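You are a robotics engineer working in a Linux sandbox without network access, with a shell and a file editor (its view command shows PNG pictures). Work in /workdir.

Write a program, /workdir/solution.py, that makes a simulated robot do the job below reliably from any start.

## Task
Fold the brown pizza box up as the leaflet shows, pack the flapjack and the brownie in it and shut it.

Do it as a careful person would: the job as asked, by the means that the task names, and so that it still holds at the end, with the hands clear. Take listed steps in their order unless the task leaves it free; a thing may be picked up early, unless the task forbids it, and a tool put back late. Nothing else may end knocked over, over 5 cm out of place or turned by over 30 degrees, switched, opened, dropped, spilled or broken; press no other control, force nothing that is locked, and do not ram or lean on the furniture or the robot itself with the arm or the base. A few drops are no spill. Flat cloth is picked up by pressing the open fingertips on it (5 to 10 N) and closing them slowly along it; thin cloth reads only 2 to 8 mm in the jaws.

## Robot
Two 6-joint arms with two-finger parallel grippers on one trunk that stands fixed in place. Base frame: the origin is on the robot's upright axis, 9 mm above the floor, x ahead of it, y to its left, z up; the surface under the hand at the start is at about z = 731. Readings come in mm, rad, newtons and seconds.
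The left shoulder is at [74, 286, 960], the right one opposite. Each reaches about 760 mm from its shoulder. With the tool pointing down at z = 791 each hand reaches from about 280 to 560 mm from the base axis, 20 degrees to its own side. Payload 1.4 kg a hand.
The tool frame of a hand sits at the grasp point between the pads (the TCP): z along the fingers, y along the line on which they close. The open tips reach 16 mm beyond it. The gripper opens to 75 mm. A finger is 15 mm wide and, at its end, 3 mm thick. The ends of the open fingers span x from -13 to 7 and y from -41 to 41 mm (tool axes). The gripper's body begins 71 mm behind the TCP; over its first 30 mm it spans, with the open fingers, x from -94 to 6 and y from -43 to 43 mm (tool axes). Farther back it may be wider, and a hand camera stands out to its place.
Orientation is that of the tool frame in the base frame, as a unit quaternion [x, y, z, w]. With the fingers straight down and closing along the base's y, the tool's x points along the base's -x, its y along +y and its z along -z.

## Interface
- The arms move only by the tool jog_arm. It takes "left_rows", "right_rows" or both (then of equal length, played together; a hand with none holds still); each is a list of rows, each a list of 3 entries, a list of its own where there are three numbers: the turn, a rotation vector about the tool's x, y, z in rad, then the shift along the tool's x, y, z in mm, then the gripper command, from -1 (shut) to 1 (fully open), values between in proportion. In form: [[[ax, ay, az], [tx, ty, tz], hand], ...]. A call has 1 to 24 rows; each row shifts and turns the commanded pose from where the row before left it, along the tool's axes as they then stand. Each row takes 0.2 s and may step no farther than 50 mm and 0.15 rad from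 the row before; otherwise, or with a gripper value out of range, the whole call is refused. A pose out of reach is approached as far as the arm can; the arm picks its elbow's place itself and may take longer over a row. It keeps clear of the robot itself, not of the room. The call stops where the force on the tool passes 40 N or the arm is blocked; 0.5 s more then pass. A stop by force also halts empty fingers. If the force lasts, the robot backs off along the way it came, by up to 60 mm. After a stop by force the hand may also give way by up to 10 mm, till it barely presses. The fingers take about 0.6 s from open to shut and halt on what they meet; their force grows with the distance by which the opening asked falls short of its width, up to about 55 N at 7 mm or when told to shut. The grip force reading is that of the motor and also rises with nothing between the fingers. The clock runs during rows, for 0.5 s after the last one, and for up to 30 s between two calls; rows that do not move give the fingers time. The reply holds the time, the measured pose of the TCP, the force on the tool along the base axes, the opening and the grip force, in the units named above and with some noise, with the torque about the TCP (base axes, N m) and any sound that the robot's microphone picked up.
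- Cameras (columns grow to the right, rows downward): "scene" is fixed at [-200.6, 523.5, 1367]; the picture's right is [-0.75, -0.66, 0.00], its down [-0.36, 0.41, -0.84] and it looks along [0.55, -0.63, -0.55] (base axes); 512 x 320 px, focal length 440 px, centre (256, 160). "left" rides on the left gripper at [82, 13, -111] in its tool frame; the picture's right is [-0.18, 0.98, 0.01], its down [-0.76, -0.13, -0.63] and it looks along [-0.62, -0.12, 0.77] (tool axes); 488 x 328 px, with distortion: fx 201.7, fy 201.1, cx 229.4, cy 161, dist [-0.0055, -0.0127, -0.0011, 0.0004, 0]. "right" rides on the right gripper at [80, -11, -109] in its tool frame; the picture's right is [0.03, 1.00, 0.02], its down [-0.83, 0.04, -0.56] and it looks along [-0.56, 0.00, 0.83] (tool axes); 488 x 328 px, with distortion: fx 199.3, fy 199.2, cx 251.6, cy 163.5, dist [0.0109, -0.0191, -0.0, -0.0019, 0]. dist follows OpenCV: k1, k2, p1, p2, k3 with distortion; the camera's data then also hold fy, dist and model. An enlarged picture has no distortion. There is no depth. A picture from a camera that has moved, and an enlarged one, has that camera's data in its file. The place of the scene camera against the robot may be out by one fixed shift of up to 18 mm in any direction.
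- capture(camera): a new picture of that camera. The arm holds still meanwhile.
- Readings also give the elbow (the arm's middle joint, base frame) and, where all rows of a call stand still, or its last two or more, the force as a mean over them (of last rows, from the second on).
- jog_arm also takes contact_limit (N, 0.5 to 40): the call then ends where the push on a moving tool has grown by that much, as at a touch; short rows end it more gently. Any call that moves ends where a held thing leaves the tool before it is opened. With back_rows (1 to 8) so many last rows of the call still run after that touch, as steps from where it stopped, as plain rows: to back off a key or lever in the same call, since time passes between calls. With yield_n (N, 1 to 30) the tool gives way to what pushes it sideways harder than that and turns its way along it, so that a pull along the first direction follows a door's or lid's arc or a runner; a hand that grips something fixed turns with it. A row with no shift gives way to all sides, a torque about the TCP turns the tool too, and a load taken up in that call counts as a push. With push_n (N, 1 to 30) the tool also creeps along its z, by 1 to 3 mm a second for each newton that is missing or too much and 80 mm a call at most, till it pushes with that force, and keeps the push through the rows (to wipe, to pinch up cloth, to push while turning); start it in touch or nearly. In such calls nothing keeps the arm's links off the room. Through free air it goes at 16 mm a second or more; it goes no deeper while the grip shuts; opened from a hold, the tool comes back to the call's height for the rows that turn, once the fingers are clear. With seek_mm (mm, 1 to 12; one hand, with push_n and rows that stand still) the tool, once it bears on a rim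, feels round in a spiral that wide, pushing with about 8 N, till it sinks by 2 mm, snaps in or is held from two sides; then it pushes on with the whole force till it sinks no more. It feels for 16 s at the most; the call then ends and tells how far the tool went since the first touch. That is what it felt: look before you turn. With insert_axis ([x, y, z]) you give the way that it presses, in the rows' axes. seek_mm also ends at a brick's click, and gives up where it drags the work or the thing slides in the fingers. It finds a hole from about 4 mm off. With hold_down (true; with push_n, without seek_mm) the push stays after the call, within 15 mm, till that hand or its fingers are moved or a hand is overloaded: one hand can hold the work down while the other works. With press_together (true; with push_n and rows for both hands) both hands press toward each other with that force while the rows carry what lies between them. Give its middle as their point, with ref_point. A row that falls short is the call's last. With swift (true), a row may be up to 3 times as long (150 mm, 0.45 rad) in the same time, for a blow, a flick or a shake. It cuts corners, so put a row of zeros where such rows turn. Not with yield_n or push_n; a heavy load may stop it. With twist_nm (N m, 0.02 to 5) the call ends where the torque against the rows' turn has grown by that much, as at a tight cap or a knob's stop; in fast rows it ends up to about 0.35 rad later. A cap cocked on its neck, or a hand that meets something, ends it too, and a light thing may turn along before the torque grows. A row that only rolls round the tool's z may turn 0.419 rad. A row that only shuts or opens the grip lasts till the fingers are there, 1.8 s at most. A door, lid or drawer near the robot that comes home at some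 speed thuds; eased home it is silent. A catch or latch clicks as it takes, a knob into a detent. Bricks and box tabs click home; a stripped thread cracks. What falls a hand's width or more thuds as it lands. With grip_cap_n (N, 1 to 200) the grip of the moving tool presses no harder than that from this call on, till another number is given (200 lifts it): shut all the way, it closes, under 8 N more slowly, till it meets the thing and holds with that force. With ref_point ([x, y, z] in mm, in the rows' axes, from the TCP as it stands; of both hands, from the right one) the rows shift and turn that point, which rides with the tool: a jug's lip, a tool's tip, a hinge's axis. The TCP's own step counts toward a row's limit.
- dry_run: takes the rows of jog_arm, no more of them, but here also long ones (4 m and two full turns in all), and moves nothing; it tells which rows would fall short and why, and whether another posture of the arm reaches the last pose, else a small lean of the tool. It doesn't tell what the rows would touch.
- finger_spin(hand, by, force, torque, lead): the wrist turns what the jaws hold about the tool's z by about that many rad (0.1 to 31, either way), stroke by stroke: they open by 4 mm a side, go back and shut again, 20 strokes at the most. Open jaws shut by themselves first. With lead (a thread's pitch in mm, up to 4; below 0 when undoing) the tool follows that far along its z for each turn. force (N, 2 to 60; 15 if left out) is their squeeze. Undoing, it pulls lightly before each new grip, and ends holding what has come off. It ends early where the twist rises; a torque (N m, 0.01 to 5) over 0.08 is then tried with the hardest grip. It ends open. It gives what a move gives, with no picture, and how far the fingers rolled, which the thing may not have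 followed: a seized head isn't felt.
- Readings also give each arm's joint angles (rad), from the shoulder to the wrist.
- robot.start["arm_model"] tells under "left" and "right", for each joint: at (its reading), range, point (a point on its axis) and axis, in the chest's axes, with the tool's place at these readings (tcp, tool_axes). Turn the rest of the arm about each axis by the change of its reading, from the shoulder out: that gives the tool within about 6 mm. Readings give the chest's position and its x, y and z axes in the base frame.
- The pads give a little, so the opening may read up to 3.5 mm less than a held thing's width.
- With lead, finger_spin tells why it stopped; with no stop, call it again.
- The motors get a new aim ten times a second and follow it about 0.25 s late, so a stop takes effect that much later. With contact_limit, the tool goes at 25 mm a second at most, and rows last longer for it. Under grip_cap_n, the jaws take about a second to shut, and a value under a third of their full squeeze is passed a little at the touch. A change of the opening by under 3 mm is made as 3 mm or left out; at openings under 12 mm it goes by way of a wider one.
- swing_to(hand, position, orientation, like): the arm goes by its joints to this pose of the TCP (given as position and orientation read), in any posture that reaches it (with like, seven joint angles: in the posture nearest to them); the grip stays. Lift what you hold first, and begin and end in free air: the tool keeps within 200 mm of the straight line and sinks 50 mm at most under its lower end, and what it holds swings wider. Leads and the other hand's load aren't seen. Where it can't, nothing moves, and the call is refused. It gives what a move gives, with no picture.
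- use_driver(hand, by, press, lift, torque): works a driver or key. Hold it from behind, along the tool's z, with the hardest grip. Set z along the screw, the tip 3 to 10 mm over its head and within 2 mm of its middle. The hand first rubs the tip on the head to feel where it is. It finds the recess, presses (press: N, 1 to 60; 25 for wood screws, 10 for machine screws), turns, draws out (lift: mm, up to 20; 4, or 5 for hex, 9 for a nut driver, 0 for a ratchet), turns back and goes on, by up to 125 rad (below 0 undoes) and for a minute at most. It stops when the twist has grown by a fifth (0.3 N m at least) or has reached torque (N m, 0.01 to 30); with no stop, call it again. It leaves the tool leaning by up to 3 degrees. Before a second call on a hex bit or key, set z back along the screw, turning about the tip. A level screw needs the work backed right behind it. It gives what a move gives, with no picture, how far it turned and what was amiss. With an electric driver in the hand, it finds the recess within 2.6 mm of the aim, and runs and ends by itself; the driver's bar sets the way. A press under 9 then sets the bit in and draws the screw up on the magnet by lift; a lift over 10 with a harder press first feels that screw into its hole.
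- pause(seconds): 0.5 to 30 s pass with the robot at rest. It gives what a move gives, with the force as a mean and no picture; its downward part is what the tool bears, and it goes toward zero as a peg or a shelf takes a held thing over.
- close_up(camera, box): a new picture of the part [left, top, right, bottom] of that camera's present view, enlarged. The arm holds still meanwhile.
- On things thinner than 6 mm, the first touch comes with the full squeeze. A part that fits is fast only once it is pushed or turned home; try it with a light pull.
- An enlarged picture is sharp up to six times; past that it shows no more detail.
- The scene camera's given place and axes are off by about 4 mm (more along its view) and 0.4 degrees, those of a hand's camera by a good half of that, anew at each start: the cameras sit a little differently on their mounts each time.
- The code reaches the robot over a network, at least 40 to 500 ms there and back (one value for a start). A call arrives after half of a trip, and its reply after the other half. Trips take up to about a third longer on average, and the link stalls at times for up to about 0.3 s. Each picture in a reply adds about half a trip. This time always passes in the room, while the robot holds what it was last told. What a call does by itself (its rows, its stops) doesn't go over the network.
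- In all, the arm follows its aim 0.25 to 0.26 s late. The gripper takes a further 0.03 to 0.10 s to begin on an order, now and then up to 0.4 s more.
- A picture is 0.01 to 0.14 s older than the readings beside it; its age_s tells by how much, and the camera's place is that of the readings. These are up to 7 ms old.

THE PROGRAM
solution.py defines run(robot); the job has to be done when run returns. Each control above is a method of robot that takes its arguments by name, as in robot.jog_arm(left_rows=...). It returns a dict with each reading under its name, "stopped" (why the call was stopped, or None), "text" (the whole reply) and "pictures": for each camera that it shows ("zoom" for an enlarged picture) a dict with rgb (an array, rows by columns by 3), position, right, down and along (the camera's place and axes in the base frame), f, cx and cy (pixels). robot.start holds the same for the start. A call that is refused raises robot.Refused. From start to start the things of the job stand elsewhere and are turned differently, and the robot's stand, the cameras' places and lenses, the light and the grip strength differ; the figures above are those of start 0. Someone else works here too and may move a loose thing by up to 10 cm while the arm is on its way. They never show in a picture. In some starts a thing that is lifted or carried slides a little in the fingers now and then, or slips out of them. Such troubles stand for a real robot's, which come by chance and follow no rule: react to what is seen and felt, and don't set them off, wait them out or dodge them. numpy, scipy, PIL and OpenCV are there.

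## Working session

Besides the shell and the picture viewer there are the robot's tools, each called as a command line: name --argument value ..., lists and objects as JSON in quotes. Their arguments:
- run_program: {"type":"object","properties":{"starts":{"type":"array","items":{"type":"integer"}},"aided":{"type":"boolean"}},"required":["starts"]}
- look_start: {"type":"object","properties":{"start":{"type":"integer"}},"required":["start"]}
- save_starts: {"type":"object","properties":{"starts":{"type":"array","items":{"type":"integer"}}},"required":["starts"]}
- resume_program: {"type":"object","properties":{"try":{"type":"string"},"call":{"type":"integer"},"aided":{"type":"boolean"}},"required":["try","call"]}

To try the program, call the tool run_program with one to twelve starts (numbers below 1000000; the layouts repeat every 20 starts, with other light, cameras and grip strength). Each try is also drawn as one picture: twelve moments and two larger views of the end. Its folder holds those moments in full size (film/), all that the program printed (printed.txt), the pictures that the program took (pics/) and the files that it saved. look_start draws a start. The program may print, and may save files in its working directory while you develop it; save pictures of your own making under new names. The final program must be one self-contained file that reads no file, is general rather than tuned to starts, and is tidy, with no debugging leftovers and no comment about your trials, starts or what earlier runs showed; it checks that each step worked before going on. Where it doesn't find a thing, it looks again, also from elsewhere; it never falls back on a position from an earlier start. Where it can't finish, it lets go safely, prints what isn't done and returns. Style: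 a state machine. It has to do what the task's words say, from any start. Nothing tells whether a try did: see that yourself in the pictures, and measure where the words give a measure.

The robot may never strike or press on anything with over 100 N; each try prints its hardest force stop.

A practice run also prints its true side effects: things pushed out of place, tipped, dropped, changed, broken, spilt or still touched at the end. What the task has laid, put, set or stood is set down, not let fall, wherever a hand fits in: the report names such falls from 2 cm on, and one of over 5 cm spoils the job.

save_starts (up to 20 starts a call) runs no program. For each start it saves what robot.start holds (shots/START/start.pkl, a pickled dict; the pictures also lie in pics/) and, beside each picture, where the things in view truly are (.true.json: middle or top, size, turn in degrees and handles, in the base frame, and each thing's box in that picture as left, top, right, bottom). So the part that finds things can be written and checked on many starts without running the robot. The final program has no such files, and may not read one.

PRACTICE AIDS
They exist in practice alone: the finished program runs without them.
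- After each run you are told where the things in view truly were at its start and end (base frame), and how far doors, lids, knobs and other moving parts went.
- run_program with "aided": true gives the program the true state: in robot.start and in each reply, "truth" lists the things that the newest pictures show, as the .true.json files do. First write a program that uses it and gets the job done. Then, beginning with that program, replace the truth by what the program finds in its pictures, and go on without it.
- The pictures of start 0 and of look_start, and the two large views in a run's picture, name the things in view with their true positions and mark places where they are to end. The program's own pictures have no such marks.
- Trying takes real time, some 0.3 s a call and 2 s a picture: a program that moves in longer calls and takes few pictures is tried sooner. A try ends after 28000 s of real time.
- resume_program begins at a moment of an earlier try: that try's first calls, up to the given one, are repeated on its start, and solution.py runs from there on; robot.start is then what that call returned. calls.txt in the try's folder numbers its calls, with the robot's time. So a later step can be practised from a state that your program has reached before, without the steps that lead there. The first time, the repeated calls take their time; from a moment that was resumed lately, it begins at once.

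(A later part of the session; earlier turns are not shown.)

```bash
cd /workdir && ls && wc -l dev/*.py 2>/dev/null; ls runs | tail -12
```

```text
__pycache__
build.py
d.sh
dev
ed.py
feas.py
mock.py
my
old
pics
runs
shots
show.py
solution.py
start0
   155 dev/arm.py
    89 dev/belief.py
    90 dev/box.py
    60 dev/clear.py
   109 dev/dbg.py
   446 dev/fold.py
   216 dev/job.py
   136 dev/kin.py
   229 dev/look.py
    95 dev/pack.py
   303 dev/rig.py
   303 dev/see.py
    20 dev/truth.py
    14 dev/viz.py
  2265 total
059_start29
060_start40
060_start47
060_start49
060_start52
061_start40
062_start40
063_start40
064_start40
064_start47
064_start49
064_start52
```

```bash
cd /workdir && cat dev/fold.py
```

```text
from look import *  #DEV

CREASE_MOMENT = 200.0       # N mm that it takes to bend a long crease
TILTS = (0, 10, -10, 20, -20, 30, -30, 40, -40)
FRONT = ("front", "top", "inner")
LOCKED = dict.fromkeys(FRONT + ("side+", "side-", "front ear+", "front ear-"), 90.0)
WALL = SIDE_END - SIDE_U
SHUT, TIGHT, LOOSE = 1.0, 9.3, 12.5         # openings; the last two are for the double front wall
HEEL = np.array([-94.0, 0.0, -71.0])        # the corner of the gripper's body


def sprung_back(angle):
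    """About where a crease comes to rest after it was bent so far."""
    return 0.57 * (angle - 8)


def on_panel(radius, angle):
    """Place (outward from the crease, above the table) on the outer face of a panel at this angle."""
    return polar(radius, angle) + CARD / 2 * np.array([sin(angle), 1 - cos(angle)])


class Stance(namedtuple("Stance", "rig name along tilt facing lean", defaults=(0, 0, 1, 0))):
    """A way for a hand to stand astride a crease that lies on the table, with an outer and an inner finger."""
    def __repr__(self): return str(self[1:])  #DEV

    def axes(self):
        """Outward, up and along the crease, from the table under it."""
        _, point, direction, _ = PANELS[self.name]
        out = np.array([*direction, 0.0])
        along = np.cross(out, UP)
        return self.rig.box() @ frame(np.c_[out, UP, along], np.r_[point, 0] + self.along * np.abs(along))

    def finger(self, width, which=1):
        """The lower inner corner of the outer (1) or inner (-1) fingertip, in the hand's axes."""
        return TIP + [-5 * np.sign(self.tilt * self.facing), which * self.facing * width / 2, 0]

    def way(self, place, lean, width, push=(0, 0), which=1, opening=None, step=5.0, touch=None):
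        """That fingertip at a place (outward, up), the hand's top leaning outward by some degrees."""
        axes, at = self.axes(), self.finger(width, which)
        y, z = self.facing * np.array([cos(lean), -sin(lean), 0]), -np.array([sin(lean), cos(lean), 0])
        R = np.c_[np.cross(y, z), y, z] @ turn([0, np.radians(self.tilt) * self.facing, 0])
        return Way(axes @ frame(R, np.r_[place, 0] - R @ at), width if opening is None else opening,
                   axes[:3, :2] @ push, step, at, touch)

    def leading(self, place, push=(0, 0), step=5.0, width=SHUT):
        """The back of the inner fingertip at a place."""
        return self.way(place + np.array([2.5, 0]), self.lean, width, push, -1, step=step)

    def swing_axes(self, angle):
        """Onward, toward the crease and along it, for a panel at this angle."""
        return self.axes()[:3, :3] @ turn([0, 0, np.radians(angle + 90)])

    def on_edge(self, shape, bite):
        """The place that lies a bite past the inner wall's edge, for these angles of the three front creases."""
        T = inverse(self.axes()) @ self.rig.box() @ panel_frames(dict(zip(FRONT, shape)))["inner"]
        return apply(T, (0, INNER_END, 0))[:2] - polar(bite, max(90 - self.lean, sum(shape)))


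def stances(rig, name, alongs=(0,), leans=(0,)):
    return [Stance(rig, name, along, tilt, facing, lean)
            for tilt, lean, along, facing in product(TILTS, leans, alongs, (1, -1))]


def pressing_pose(rig, place, heading, tilt, facing, height=CARD):
    """Both open fingertips on a place of the blank, the hand's top tilted toward a heading."""
    back = np.array([cos(heading), sin(heading), 0])
    z = -cos(tilt) * UP - sin(tilt) * back
    y = facing * np.cross(UP, back)
    R = np.c_[np.cross(y, z), y, z]
    return rig.box() @ frame(R, np.r_[place, height] - R @ (TIP - [4 * facing * (tilt > 0), 0, 0]))


def pressing_options(arm, places):
    sign = 1 if arm.side == "left" else -1
    return [(place, sign * heading, tilt, facing) for tilt, place, heading, facing
            in product((0, 15, 30, 38, 45), places, (90, 115, 65, 140, 40, 180), (1, -1))]


def press_down(rig, arm, way):
    rig.go(arm, Way(frame(origin=12 * UP) @ way.pose, step=15), Way(way.pose, step=4),
           Way(way.pose, push=-4 * UP, step=2), Way(way.pose, push=way.push[:3], step=8))


def take_stand(rig, arm, plan, options, places, force, angles=None, brace=0):
    """Brings the working hand over its first waypoint and has the other one press the box down at one of the
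    places, out of the way of the panels at these angles and perhaps braced. Gives the option that was chosen."""
    def hold(option):
        return [Way(pressing_pose(rig, *option), 50, brace - force * UP, touch=()), Way(pressing_pose(rig, *option, 85), 50)]

    holder = rig.other(arm)
    with rig.supposing(angles or {}):
        option, holding = rig.choose_both(arm, plan, options, hold, pressing_options(holder, places))
    approach(rig, arm, plan(option)[0])
    rig.hover(holder, hold(holding)[0], first=False)
    press_down(rig, holder, hold(holding)[0])
    return option


def drag_box(rig, to):
    """Slides the flat blank toward a place with the open fingertips pressed on its floor."""
    arm = rig.right

    def plan(option):
        shift = lying(*to, TABLE) @ inverse(rig.box())
        pose, above = pressing_pose(rig, *option), pressing_pose(rig, *option, 85)
        return [Way(pose, FULL_OPEN, -14 * UP, touch=()), Way(shift @ pose, FULL_OPEN, -14 * UP, on_box=True),
                Way(above, FULL_OPEN), Way(shift @ above, FULL_OPEN, on_box=True)]

    option = rig.choose(arm, plan, pressing_options(arm, [(0, -40), (0, 0), (40, -40)]))
    approach(rig, arm, plan(option)[0])
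    first, last = plan(option)[:2]
    press_down(rig, arm, first)
    before, path = apply(arm.pose(), TIP), last.pose[:3, 3] - first.pose[:3, 3] + (1e-3, 0, 0)
    shares = np.linspace(0, 1, int(np.linalg.norm(path) / 35) + 2)[1:]
    axes = np.c_[unit(path), np.cross(UP, unit(path)), UP]
    rig.follow(arm, [Way(blend(first.pose, last.pose, share), step=5) for share in shares], [axes] * len(shares),
               (0, -5, -14), (14, 5, -14), (2, 0, -14), 3)
    rig.box_moved(5, 0.05, rig.places[-1] + (apply(arm.pose(), TIP) - before) * [1, 1, 0])
    rig.lift_off(arm)


def pinch_side(rig, name, to):
    """Takes a standing side between the fingers, which sets it upright, with room to slide the box to a place.
    Gives the hand's poses here and there."""
    arm = rig.right

    def plan(stance):
        shift = lying(*to, TABLE) @ inverse(rig.box())
        here = [stance.way((33, height), stance.lean, 56, step=10, touch=(name,)) for height in (85, 20)]
        here.append(stance.way((1.5, 20), stance.lean, CARD, opening=SHUT, touch=(name,)))
        return here + [Way(shift @ way.pose, 56, on_box=True) for way in here[::2]]

    stance = rig.choose(arm, plan, stances(rig, name, (0, -20, 20), (-2,)))
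    approach(rig, arm, plan(stance)[0])
    _, astride, pinching, _, there = plan(stance)
    rig.expect({name: rig.angles[name] + 4})
    rig.go(arm, astride, grip_cap_n=200)
    rig.trim(arm, 2)
    rig.go(arm, pinching, rest=3)
    return pinching.pose, there.pose


def carry_box(rig, to):
    """Takes the box by its standing far side and slides it to a place (x, y, yaw)."""
    arm, (here, there) = rig.right, pinch_side(rig, "side+", to)
    hold, raised = inverse(arm.pose()) @ rig.box(), frame(origin=4 * UP)
    rig.go(arm, Way(raised @ here, step=2), Way(raised @ there, step=5))
    rig.trim(arm, 2)
    moved = arm.pose() @ hold
    rig.box_moved(4, 0.03, [*moved[:2, 3], np.arctan2(moved[1, 0], moved[0, 0])])
    rig.go(arm, Way(there, step=2), Way(there, 50, step=4))
    rig.lift_off(arm)


def straighten(rig, name):
    """Holds a side that leans outward upright for a while."""
    arm, (here, _) = rig.right, pinch_side(rig, name, rig.places[-1])
    rig.trim(arm, 2)
    debug("straight", name, watch(rig))  #DEV
    rig.wait(30)
    rig.go(arm, Way(here, 50, step=2))
    rig.lift_off(arm)


def pry_up(rig, name, arm, alongs, holds, force):
    """Lifts a flat panel off the table by a pad that pushes on its cut edge, while the other hand holds the blank.
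    The hand rolls along with the panel, its inner finger just clear of the crease, so that the pad lies flat."""
    depth, angles = depth_of(name), (8, 16, 24, 31, 37)

    def at(stance, place, push=(0, 0), step=2, roll=0):
        return stance.way(place, stance.lean - roll, depth + 2, push, step=step)

    def lifting(stance, angle, push=0):
        return at(stance, on_panel(depth, angle), polar(-push, 0.7 * angle), 3, min(angle, 19))

    def plan(stance):
        return [at(stance, (depth + 7, 85), step=15), lifting(stance, 0, force), lifting(stance, angles[-1], force)]

    options = stances(rig, name, alongs, np.degrees(np.array([3.4, 4.6]) / (depth + 2)).round(1).tolist())
    stance = take_stand(rig, arm, plan, options, holds, 20, brace=3 * options[0].axes()[:3, 0])
    rig.expect({"front": 1, "top": 5, name: 15} if name == "inner" else {name: sprung_back(angles[-1])})
    rig.go(arm, at(stance, (depth + 7, 7), step=12), grip_cap_n=200)
    rig.trim(arm, 1.5)
    rig.go(arm, at(stance, (depth + 6, 0), step=3), at(stance, (depth + 6, 0), (0, -5), 4),
           *[at(stance, (depth, 0), push) for push in ((-force, -3), (-4, -12), (-force, -8))])
    tell(rig, 'loaded', arm)  #DEV
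    rig.follow(arm, [lifting(stance, angle) for angle in angles], map(stance.swing_axes, angles),
               (0, force, -2), (11, force, 2), (2, force, 0))
    rig.lift_off(arm, 40)
    rig.go(arm, plan(stance)[0])
    rig.lift_off(rig.other(arm))


def bend_over(rig, name, alongs, holds, to_angle, dwell):
    """Pushes a panel whose edge is off the table round its crease and keeps it there for some seconds,
    while the other hand holds the blank."""
    arm, depth, begin, width = rig.right, depth_of(name), rig.angles[name], 45
    bite = min(depth * sin(begin), 14)

    def at(stance, angle, push=0.0):
        place = on_panel(depth, angle) - (0, bite) if angle < 80 else on_panel(depth - 13, angle)
        return stance.way(place, stance.lean, width, polar(push, angle + 90))

    def behind(stance, height):
        return stance.way((depth * cos(begin) + 7, height), stance.lean, width, step=12)

    def plan(stance):
        return [behind(stance, 85), at(stance, begin, 6), at(stance, 90, 8), at(stance, to_angle, 14)]

    stance = take_stand(rig, arm, plan, stances(rig, name, alongs, (12, 5)), holds, 18, {name: 0.87 * to_angle})
    rig.expect({name: max(sprung_back(to_angle), begin + 5)})
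    low = depth * sin(begin) - bite
    rig.go(arm, behind(stance, low + 6))
    rig.trim(arm, 1.5)
    rig.go(arm, stance.way((depth * cos(begin) + 2, low), stance.lean, width, (0, -2 * (low < 2))))
    angles = np.linspace(to_angle, begin + 8, max(int((to_angle - begin) / 16), 0) + 1)[::-1]
    reached = rig.follow(arm, [at(stance, angle) for angle in angles], map(stance.swing_axes, angles),
                         (3, 0, -2), (20, 4, 2), (CREASE_MOMENT / depth, 3 * (begin < 50), 0))
    debug("bent", name, watch(rig))  #DEV
    if reached >= len(angles) - 1:
        rig.wait(dwell)
        rig.go(arm, *[at(stance, angle) for angle in np.linspace(to_angle, 0.48 * to_angle + 8, 4)])
    rig.lift_off(arm)
    rig.lift_off(rig.other(arm))


def ear_way(rig, name, angle, heading, tilt, lift=0.0):
    """Shut fingertips against the outer face of an ear that stands on its side wall."""
    _, (u, v), (_, end), _ = PANELS[name]
    T = panel_frames({**rig.angles, name: angle})[name]
    z = -cos(tilt) * UP - sin(tilt) * np.array([cos(heading), sin(heading), 0])
    y = unit(np.cross(z, [cos(heading), sin(heading), 0]))
    R = np.c_[np.cross(y, z), y, z]
    offsets = (FINGER[:, :3] - TIP) * [1, 0, 1] @ R.T
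    reach = (offsets @ T[:3, 2])[offsets[:, 2] < 20].max() + 4
    tip = apply(T, [np.sign(u) * (SIDE_U + 25), v + end * 36, -reach])
    return Way(rig.box() @ frame(R, tip + lift * UP - R @ TIP), SHUT, step=5 + lift, touch=(name, PANELS[name][0]))


def tuck_ear(rig, name, arm, to_angle):
    """Swings an ear into the box while the other hand holds it. The fingers lead with their straight edge,
    or are tilted till their sloping one is steep."""
    end, angles = PANELS[name][2][1], np.linspace(rig.angles[name] - 16, to_angle, 9)

    def plan(option):
        return [ear_way(rig, name, angles[0], *option, 55)] + [ear_way(rig, name, a, *option) for a in angles[::4]]

    options = ([(off - 90 * end, tilt) for tilt in (0, 12, -10) for off in (0, 15, -15, 30, -30)]
               + [(off + 90 * end, tilt) for tilt in (26, 34) for off in (0, 20, -20, 40, -40, 65, -65, 90, -90)])
    option = take_stand(rig, arm, plan, options, [(0, -55 * end), (0, -80 * end)], 12)
    rig.expect({name: sprung_back(to_angle)})
    rig.go(arm, Way(ear_way(rig, name, angles[0], *option).pose, step=8), grip_cap_n=200)
    rig.trim(arm, 2)
    rig.go(arm, *[ear_way(rig, name, angle, *option) for angle in angles[1:]])
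    rig.trim(arm, 2)
    debug("ear", name, watch(rig))  #DEV
    rig.go(arm, *[ear_way(rig, name, to_angle - back, *option) for back in (25, 50)])
    rig.lift_off(arm)
    rig.lift_off(rig.other(arm))


def front_shape(rig):
    return [rig.angles[name] for name in FRONT]


def rolling(stance, shape, force=0.0):
    """The inner finger on the inner wall, and the outer one close behind the front wall, lest this gives way."""
    stance = stance._replace(lean=np.interp(sum(shape), (160, 240), (stance.lean, 2)))
    place = stance.on_edge(shape, 10)
    wall = np.array([on_panel(radius, shape[0]) - place for radius in range(51, 0, -5)])
    beside = wall @ polar(1, 90 - stance.lean) > min(-6, wall[1] @ polar(1, 90 - stance.lean))
    width = (wall[beside] @ polar(1, -stance.lean)).max() + 3
    return stance.leading(place, polar(force, sum(shape) + 90), width=max(width, SHUT))


def heeled(stance):
    """Both walls held loosely near one end, the hand tilted so that its heel lies on their ridge."""
    return Way(stance._replace(tilt=27).way((2.5, 14), 0, LOOSE).pose, LOOSE, step=3, on_box=True)


def stand_before_front(rig, locking=False):
    def plan(stance):
        ways = [stance.leading((110, 85)), stance.leading(stance.on_edge(shape, 0) + (10, 0)),
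                stance.leading(stance.on_edge((95, 46, 44), 11), (-2, -8))]
        return ways + [rolling(stance, (70, 26, 26)), rolling(stance, (82, 44, 58), 12), rolling(stance, (88, 52, 104), 8),
                       stance.way((2, 15), 0, 18), heeled(stance)] * locking

    shape = front_shape(rig)
    options = stances(rig, "front", leans=(24,))
    if locking:
        options = [Stance(rig, "front", along, tilt, 1, 24) for tilt, along in product((0, 7, -7), (-55, -45, -62))]
    return take_stand(rig, rig.left, plan, options, [(0, -45), (-25, -45), (0, -125)], 16, dict.fromkeys(FRONT, 90))


def raise_front(rig):
    """Lifts the front by the inner wall's edge till the front wall is upright, and curls the two creases on it."""
    arm, stance, begin = rig.left, stand_before_front(rig), front_shape(rig)
    bite = min(stance.on_edge(begin, 0)[1] - 1, 12)
    touch = stance.on_edge(begin, bite)
    shapes = [(front, 12, 10) for front in (6, 16, 28, 44, 60, 78) if front > begin[0] + 4]
    shapes = np.maximum(shapes + [(93, 17, 14), (95, 30, 22), (95, 42, 32), (95, 46, 44)], (0, begin[1] + 6, begin[2] + 6))
    rig.expect({"front": 55, "top": 24, "inner": 22})
    rig.go(arm, stance.leading(touch + (9, 5), step=12), grip_cap_n=200)
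    rig.trim(arm, 1.5)
    rig.go(arm, stance.leading(touch + (6, 0)), stance.leading(touch, (-2, 0)))
    rig.follow(arm, [stance.leading(stance.on_edge(shape, bite)) for shape in shapes],
               [stance.swing_axes(sum(shape)) for shape in shapes], (1, -1, -2), (10, 2.5, 2), (2, 1.5, 0))
    rig.go(arm, stance.leading((-10, 84)), stance.leading((45, 84)), stance.leading((70, 95)))
    rig.lift_off(arm, 120)
    rig.lift_off(rig.right)


def roll_and_lock(rig):
    """Rolls the inner wall down over the ears and takes both walls between the fingers. The gripper's heel then
    presses on their ridge while the fingers close, till the tabs click into their slots."""
    arm, stance, begin = rig.left, stand_before_front(rig, True), front_shape(rig)
    shapes = [(front, 0, 0) for front in (25, 40, 55) if front > begin[0] + 8]
    shapes += [(70, 26, 26), (78, 33, 35), (81, 39, 46), (82, 44, 58), (83, 46, 74), (85, 48, 89), (88, 52, 104)]
    shapes = np.maximum(shapes, np.minimum((0, begin[1] + 5, begin[2] + 8), (0, 44, 85)))
    near = rolling(stance, np.subtract(begin, (6, 0, 10)))
    rig.expect({"front": 58, "top": 33, "inner": 65})
    rig.go(arm, stance.leading((80, 105), step=14), Way(frame(origin=20 * UP) @ near.pose, near.opening, step=12), near,
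           grip_cap_n=200)
    rig.trim(arm, 1.5)
    rolled = rig.follow(arm, [rolling(stance, shape) for shape in shapes], [stance.swing_axes(sum(shape)) for shape in shapes],
                        (1, -5 * (sum(begin[1:]) > 70), -2), (20, 2.5, 2), (3, 0.5, 0))
    if rolled >= len(shapes) - 1:
        rig.heard, holding = "", stance.way((2.5, 15), 0, LOOSE, step=3)
        rig.go(arm, holding, rest=4)
        tell(rig, 'pinched', arm)  #DEV
        rig.lift_off(rig.right)
        rig.go(arm, heeled(stance))
        for force, opening in ((6, LOOSE), (13, LOOSE), *product((20, 26, 31), (LOOSE, TIGHT))):
            if rig.heard.count("click") < 2:
                rig.go(arm, Way(heeled(stance).pose, opening, -force * UP, 5, HEEL), rest=4)
                tell(rig, 'F %d' % force, arm)  #DEV
        if "click" in rig.heard:
            rig.angles = {**rig.angles, **LOCKED}
        rig.go(arm, heeled(stance), holding, stance.way((10, 20), 0, 28), rest=3)
    else:
        rig.go(arm, *[rolling(stance, shape) for shape in shapes[rolled::-1]], near)
    rig.lift_off(arm, 115)
    rig.lift_off(rig.right)


def lid_end(rig, radius=LID_V - FLAP_V, lid=None):
    """A place on the lid, from the back wall's foot."""
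    back = rig.angles["back"]
    return polar(WALL, back) + polar(radius, back + (rig.angles["lid"] if lid is None else lid))


def lift_lid(rig):
    """Swings the flat lid up by the overhang of its flap, so that its end stays off the table."""
    radius = LID_V - FLAP_V + 0.45 * depth_of("flap") * cos(rig.angles["flap"])

    def plan(stance):
        return ([stance.leading((250, 85), step=12), stance.leading((250, 9), step=12), stance.leading((WALL + radius + 4, 8))]
                + [stance.leading(lid_end(rig, radius, lid), step=10) for lid in (7, 18, 30, 42, 54, 64)])

    stance = take_stand(rig, rig.right, plan, stances(rig, "back", leans=(54, 46)), [(0, 12)], 14)
    ways = plan(stance)
    rig.expect({"lid": 20, "back": 0})
    rig.go(rig.right, ways[1], grip_cap_n=200)
    rig.trim(rig.right, 1.5)
    rig.go(rig.right, *ways[2:])
    debug("lid", watch(rig))  #DEV
    rig.go(rig.right, *ways[-2:3:-1], stance.leading((250, 60), step=10), ways[0])
    rig.lift_off(rig.left)


def raise_back(rig):
    """Reaches under the lid with shut fingers, wedges them under its crease and pushes the back wall upright."""
    arm, begin = rig.right, rig.angles["back"]

    def plan(stance):
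        return [stance.leading((255, 85)), stance.leading((235, 14)), stance.leading((50, 5)),
                stance.leading(on_panel(40, 92), (-8, 0))]

    stance = take_stand(rig, arm, plan, stances(rig, "back", leans=(54, 50)), [(0, 12), (0, 40)], 22, {"back": 90, "lid": 3})
    rig.expect({"back": 33, "lid": 22})
    under = [(WALL, 0) + polar(*place) for place in ((147, 5), (145, 25), (135, 45), (110, 62), (25, 62))]
    rig.go(arm, stance.leading((250, 14), step=15), *[stance.leading(place, step=14) for place in under], grip_cap_n=200)
    if begin < 8:
        rig.trim(arm, 1.5)
        rig.go(arm, stance.way((56, 0), stance.lean, SHUT, (0, -3)), stance.way((51, 0), stance.lean, SHUT, (-6, -2), step=4))
    angles = [angle for angle in (10, 22, 36, 50, 64, 78, 92) if angle > min(begin, 60)]
    rig.follow(arm, [stance.leading(polar(50, a) + (0, 3) if a < 30 else on_panel(44, a)) for a in angles],
               map(stance.swing_axes, angles), (2, 1, -2), (11, 6, 2), (4, 6, 0))
    rig.wait(10)
    rig.go(arm, stance.leading(polar(44, 60), step=8), stance.leading((70, 35), step=12), stance.leading((215, 80), step=20))
    rig.lift_off(rig.left)


def shut_lid(rig):
    """The right hand pushes the back wall upright with one finger and lays the lid over with the other. The left
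    one backs the box meanwhile, then pushes the flap in behind the front wall, and the lid is pressed home."""
    left, right = rig.arms
    behind = max(lid_end(rig)[0] + 45, 110)

    def backing(stance):
        return [stance.leading((16, 85)), stance.leading((16, 32), step=12), stance.way((20, 56), 12, SHUT)]

    def closing(stance):
        return [stance.way((behind, 85), 50, 30), stance.way((behind, 30), stance.lean, 30, step=14),
                stance.way((2, 36), stance.lean, FULL_OPEN), stance.way((2, 36), 10, FULL_OPEN, (-6, -10))]

    def laid_over(lean, push):
        way = back.way((1, 37), lean, FULL_OPEN, push)
        return Way(way.pose, FULL_OPEN, way.push[:3], 5, back.finger(FULL_OPEN, -1))

    with rig.supposing({"back": 90, "lid": 90}):
        front, back = rig.choose_both(left, backing, stances(rig, "front", leans=(38,)),
                                      closing, stances(rig, "back", leans=(66, 58)))
    approach(rig, left, backing(front)[0])
    rig.travel(right, right.joints_for(closing(back)[0].pose), 30)
    rig.expect({"back": 88, "lid": 93, "flap": 85})
    rig.go(left, backing(front)[1], grip_cap_n=200)
    rig.trim(left, 2)
    rig.go(left, front.leading((1, 32), (-1, 0)))
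    rig.go(right, closing(back)[1], back.way((110, 30), back.lean, 30, step=12),
           *[back.way((out, 30), back.lean, FULL_OPEN, step=8) for out in (110, 45)], grip_cap_n=200)
    rig.go(right, *[back.way(on_panel(37, a), back.lean, FULL_OPEN, polar(a / 18, a + 90), step=3) for a in (55, 70, 82, 92)])
    tell(rig, 'upright', right)  #DEV
    rig.go(right, *[back.way((1, 37), lean, FULL_OPEN, (-6, 0), step=4) for lean in (48, 34, 20)], rest=3)
    rig.go(right, back.way((1, 37), 20, FULL_OPEN, (-1, 0)))
    tell(rig, 'eased', right)  #DEV
    rig.go(left, front.leading((18, 36)))
    front = front._replace(lean=12)
    rig.go(left, front.leading((22, 56)))
    rig.trim(left, 1.5)
    snap(rig, (0, 40, 50), 200)  #DEV
    rig.follow(left, [front.leading((out, 56)) for out in (8, 0, -6, -11)], [front.swing_axes(90)] * 4,
               (0, -1, -2), (8, 1, 2), (1, 0, 0), 2.5)
    tell(rig, 'pushed', left)  #DEV
    snap(rig, (0, 40, 50), 200)  #DEV
    for lean, force in ((16, 2), (13, 5)):
        rig.go(right, laid_over(lean, (-3, -force)))
    tell(rig, 'pressed', right)  #DEV
    rig.go(left, front.leading((-8, 56)), front.leading((15, 58)))
    for force in (5, 8):
        rig.go(right, laid_over(8, (-1, -force)))
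    tell(rig, 'home', right)  #DEV
    rig.go(right, back.way((1, 37), 8, FULL_OPEN), back.way((12, 45), 8, FULL_OPEN))
    rig.lift_off(right, 110)
    rig.lift_off(left, 110)
    rig.wait(5)
```

```bash
cd /workdir && cat dev/job.py
```

```text
from fold import *  #DEV
from pack import *  #DEV
from collections import Counter
from functools import partial

MOST_TURNS = 16
MOST_MOVES = 4
PRY_FORCES = (11, 13, 10, 14)

# Where the box's floor (x, y, yaw) leaves the hands most room for each kind of work, and what is far from there.
FLAT_SPOT, WALLS_SPOT, LID_SPOT = (350, -170, 0), (378, -160, 0.05), (372, -80, 0.09)
FAR = np.array([15, 50, 0.1])

# For each panel that is pried up or bent over: where along it a hand may work, and where the other one may hold.
PRIES = {
    "side+": ((0, 15), [(-40, 25), (-40, 45), (-65, 40)]),
    "side-": ((0, 15), [(40, 25), (40, 45)]),
    "inner": ((0,), [(0, -30), (-20, -30), (0, -60)]),
    "wing+": ((25, 40), [(-40, -190), (-40, -170), (-62, -175)]),
    "wing-": ((25, 40), [(40, -190), (40, -170)]),
    "flap": ((-20, 0), [(-25, -200), (-10, -200), (-25, -175)]),
}
GRIPS = {
    "side+": ((-30, -55), [(-45, 60)]),
    "side-": ((-30, -55), [(25, 60), (0, 75)]),
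    "wing+": ((25, 0), [(-45, -195), (-45, -175)]),
    "wing-": ((25, 0, -20), [(35, -180), (15, -170)]),
    "flap": ((0, 25), [(-35, -200), (-35, -185)]),
}


class Job:
    """The state machine. A state goes by what was last measured: it gives True if its step is done, and otherwise
    makes one stroke toward that and measures again."""

    def __init__(self, robot):
        self.rig = Rig(robot)
        self.nearest, self.strokes, self.choices = None, Counter(), {}
        self.state, self.turns, self.upset = 0, 0, False

    STATES = (
        ("survey", "find the box and the board"),
        ("sides", "fold up the sides"),
        ("ears", "fold in the ears"),
        ("front_wall", "fold up the front wall"),
        ("inner_wall", "roll in the inner wall and lock its tabs"),
        ("lid_edges", "fold up the lid's wings and flap"),
        ("back_wall", "fold up the back wall"),
        ("pack", "pack the flapjack and the brownie"),
        ("shut", "shut the lid"),
    )

    def run(self):
        while self.state < len(self.STATES) and self.turns < MOST_TURNS:
            self.turns += 1
            turn_begins(self)  #DEV
            try:
                if self.upset:
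                    self.recover()
                if getattr(self, self.STATES[self.state][0])():
                    self.state, self.turns = self.state + 1, 0
                    stage_done(self)  #DEV
            except (Trouble, self.rig.robot.Refused) as trouble:
                troubled(trouble)  #DEV
                print("While trying to %s: %s" % (self.STATES[self.state][1], trouble))
                self.upset = True
        self.finish()

    def recover(self):
        for arm in self.rig.arms:
            self.rig.back_out(arm)
        if self.state:
            inspect(self.rig, self.rig.right)
        self.upset = False

    def finish(self):
        for move, arm in product((self.rig.back_out, self.rig.park)[not self.upset:], self.rig.arms):
            try:
                move(arm)
            except (Trouble, self.rig.robot.Refused) as trouble:
                print("While clearing the hands: %s" % trouble)
        undone = [words for _, words in self.STATES[self.state:]]
        print("Not done: %s." % "; ".join(undone) if undone else "The box is folded, packed and shut.")

    # Helpers of the states

    def roomier_place(self, stroke, slide, spot):
        """A place near the spot with clearly more room for a stroke, if that is needed and the box can get there.
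        Its floor never comes much nearer to the table's edge than the blank lay."""
        rig, here = self.rig, self.rig.places[-1]
        best, least, tried = None, rig.rehearse(stroke, here) - 3, [here]
        yaws = np.radians(np.arange(-24, 17, 4)) if slide is carry_box else here[2:]
        places = np.array(list(product(range(300, 421, 10), range(-260, -39, 20), yaws)))
        for place in places[np.linalg.norm((places - spot) / FAR, axis=1).argsort()]:
            if least < (2 if best is None else 3) or len(tried) > 30:
                break
            new = np.linalg.norm((place - tried) / FAR, axis=1).min() > 0.9
            if new and place[0] > self.nearest + 55 and rig.can_slide(place):
                tried.append(place)
                lack = rig.rehearse(stroke, place)
                if lack < least and rig.rehearse(partial(slide, rig, place), here) < 8:
                    best, least = place, lack
        if len(tried) > 1: debug("! place", stroke.func.__name__, place_of(rig.box()).round(), None if best is None else best * [1, 1, 57.3], round(least, 1), len(tried))  #DEV
        return best

    def work(self, spot, looker, stroke, *arguments):
        """Makes a stroke and measures what it did. Where the hands lack room for it, the box is moved instead."""
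        rig, kind, stroke = self.rig, (stroke, *arguments[:1]), partial(stroke, self.rig, *arguments)
        rig.chosen = self.choices.setdefault(kind, Counter())
        slide = carry_box if rig.angles["side+"] > 60 else drag_box
        place = self.roomier_place(stroke, slide, spot) if self.strokes["move", self.state] < MOST_MOVES else None
        if place is None:
            self.strokes[kind] += 1
            stroke()
        else:
            self.strokes["move", self.state] += 1
            slide(rig, place)
        inspect(rig, looker if place is None else rig.right)

    def pry(self, spot, name, arm):
        self.work(spot, arm, pry_up, name, arm, *PRIES[name], PRY_FORCES[self.strokes[pry_up, name] % len(PRY_FORCES)])

    def stands(self, spot, name, least, angles, dwells):
        """Gives whether a panel rests at least this steeply, and else bends it, farther and longer each time."""
        rig, bends = self.rig, self.strokes[bend_over, name]
        if rig.angles[name] >= least - 2 * np.clip(bends - 1, 0, 4):
            return True
        if rig.angles[name] < 10:
            self.pry(spot, name, rig.right)
        else:
            nth = min(bends, len(angles) - 1) if rig.angles[name] > 0.6 * least else 0
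            self.work(spot, rig.right, bend_over, name, *GRIPS[name], angles[nth], dwells[nth])
        return False

    # States

    def survey(self):
        rig = self.rig
        find_box(rig)
        calibrate(rig, rig.right)
        calibrate(rig, rig.left)
        rig.things = find_things(rig)
        self.nearest = apply(rig.box(), [(-SIDE_END, v, 0) for v in (-EAR_V, EAR_V)])[:, 0].min()
        return True

    def sides(self):
        rig, here = self.rig, self.rig.places[-1]
        if rig.gaps_at(here).get("cloth", np.inf) < -4 and rig.angles["side+"] < 10 and self.turns < 4:
            drag_box(rig, here - 42 * rig.box()[:3, 0])
            inspect(rig, rig.right)
            return False
        return all(self.stands(spot, name, 76, (147, 150), (60, 150))
                   for spot, name in ((FLAT_SPOT, "side+"), (WALLS_SPOT, "side-")))

    def ears(self):
        rig = self.rig
        for name in ("back ear+", "back ear-", "front ear+", "front ear-"):
            if rig.angles[name] < 66:
                arm = rig.right if "back" in name else rig.left
                self.work(WALLS_SPOT, arm, tuck_ear, name, arm, min(146 + 7 * self.strokes[tuck_ear, name], 160))
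                return False
        return True

    def front_wall(self):
        rig = self.rig
        if rig.angles["front"] > 45:
            return True
        if Stance(rig, "front").on_edge(front_shape(rig), 0)[1] < 10:
            self.pry(WALLS_SPOT, "inner", rig.left)
        else:
            self.work(WALLS_SPOT, rig.left, raise_front)
        return False

    def inner_wall(self):
        rig = self.rig
        if rig.angles["front"] > 80 and sum(front_shape(rig)) > 250:
            rig.angles = {**rig.angles, **LOCKED}
            return True
        for name in ("side+", "side-"):
            if rig.angles[name] < 78 and self.strokes[straighten, name] <= self.strokes[roll_and_lock,]:
                self.work(LID_SPOT, rig.right, straighten, name)
                return False
        self.work(LID_SPOT, rig.left, roll_and_lock)
        return False

    def lid_edges(self):
        return (all(self.stands(LID_SPOT, name, 88, (163, 168), (10, 60)) for name in ("wing+", "wing-"))
                and self.stands(LID_SPOT, "flap", 50, (120, 132, 144), (0, 0, 0)))

    def back_wall(self):
        rig = self.rig
        if rig.angles["back"] > 22:
            return True
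        self.work(LID_SPOT, rig.left, lift_lid if lid_end(rig)[1] < 30 else raise_back)
        return False

    def pack(self):
        rig = self.rig
        bars = find_bars(rig)
        loose = [bar for bar in bars if not any(lies_in(rig, bar, slot) for slot in SLOTS)]
        if not loose:
            return True
        free = next(slot for slot in SLOTS if not any(lies_in(rig, bar, slot) for bar in bars))
        self.work(LID_SPOT, rig.left, pack_bar, free, loose[0])
        return False

    def shut(self):
        rig = self.rig
        if rig.angles["back"] > 78 and abs(rig.angles["back"] + rig.angles["lid"] - 182) < 6:
            return True
        self.work(LID_SPOT, rig.left, shut_lid)
        return False


def run(robot):
    Job(robot).run()
```

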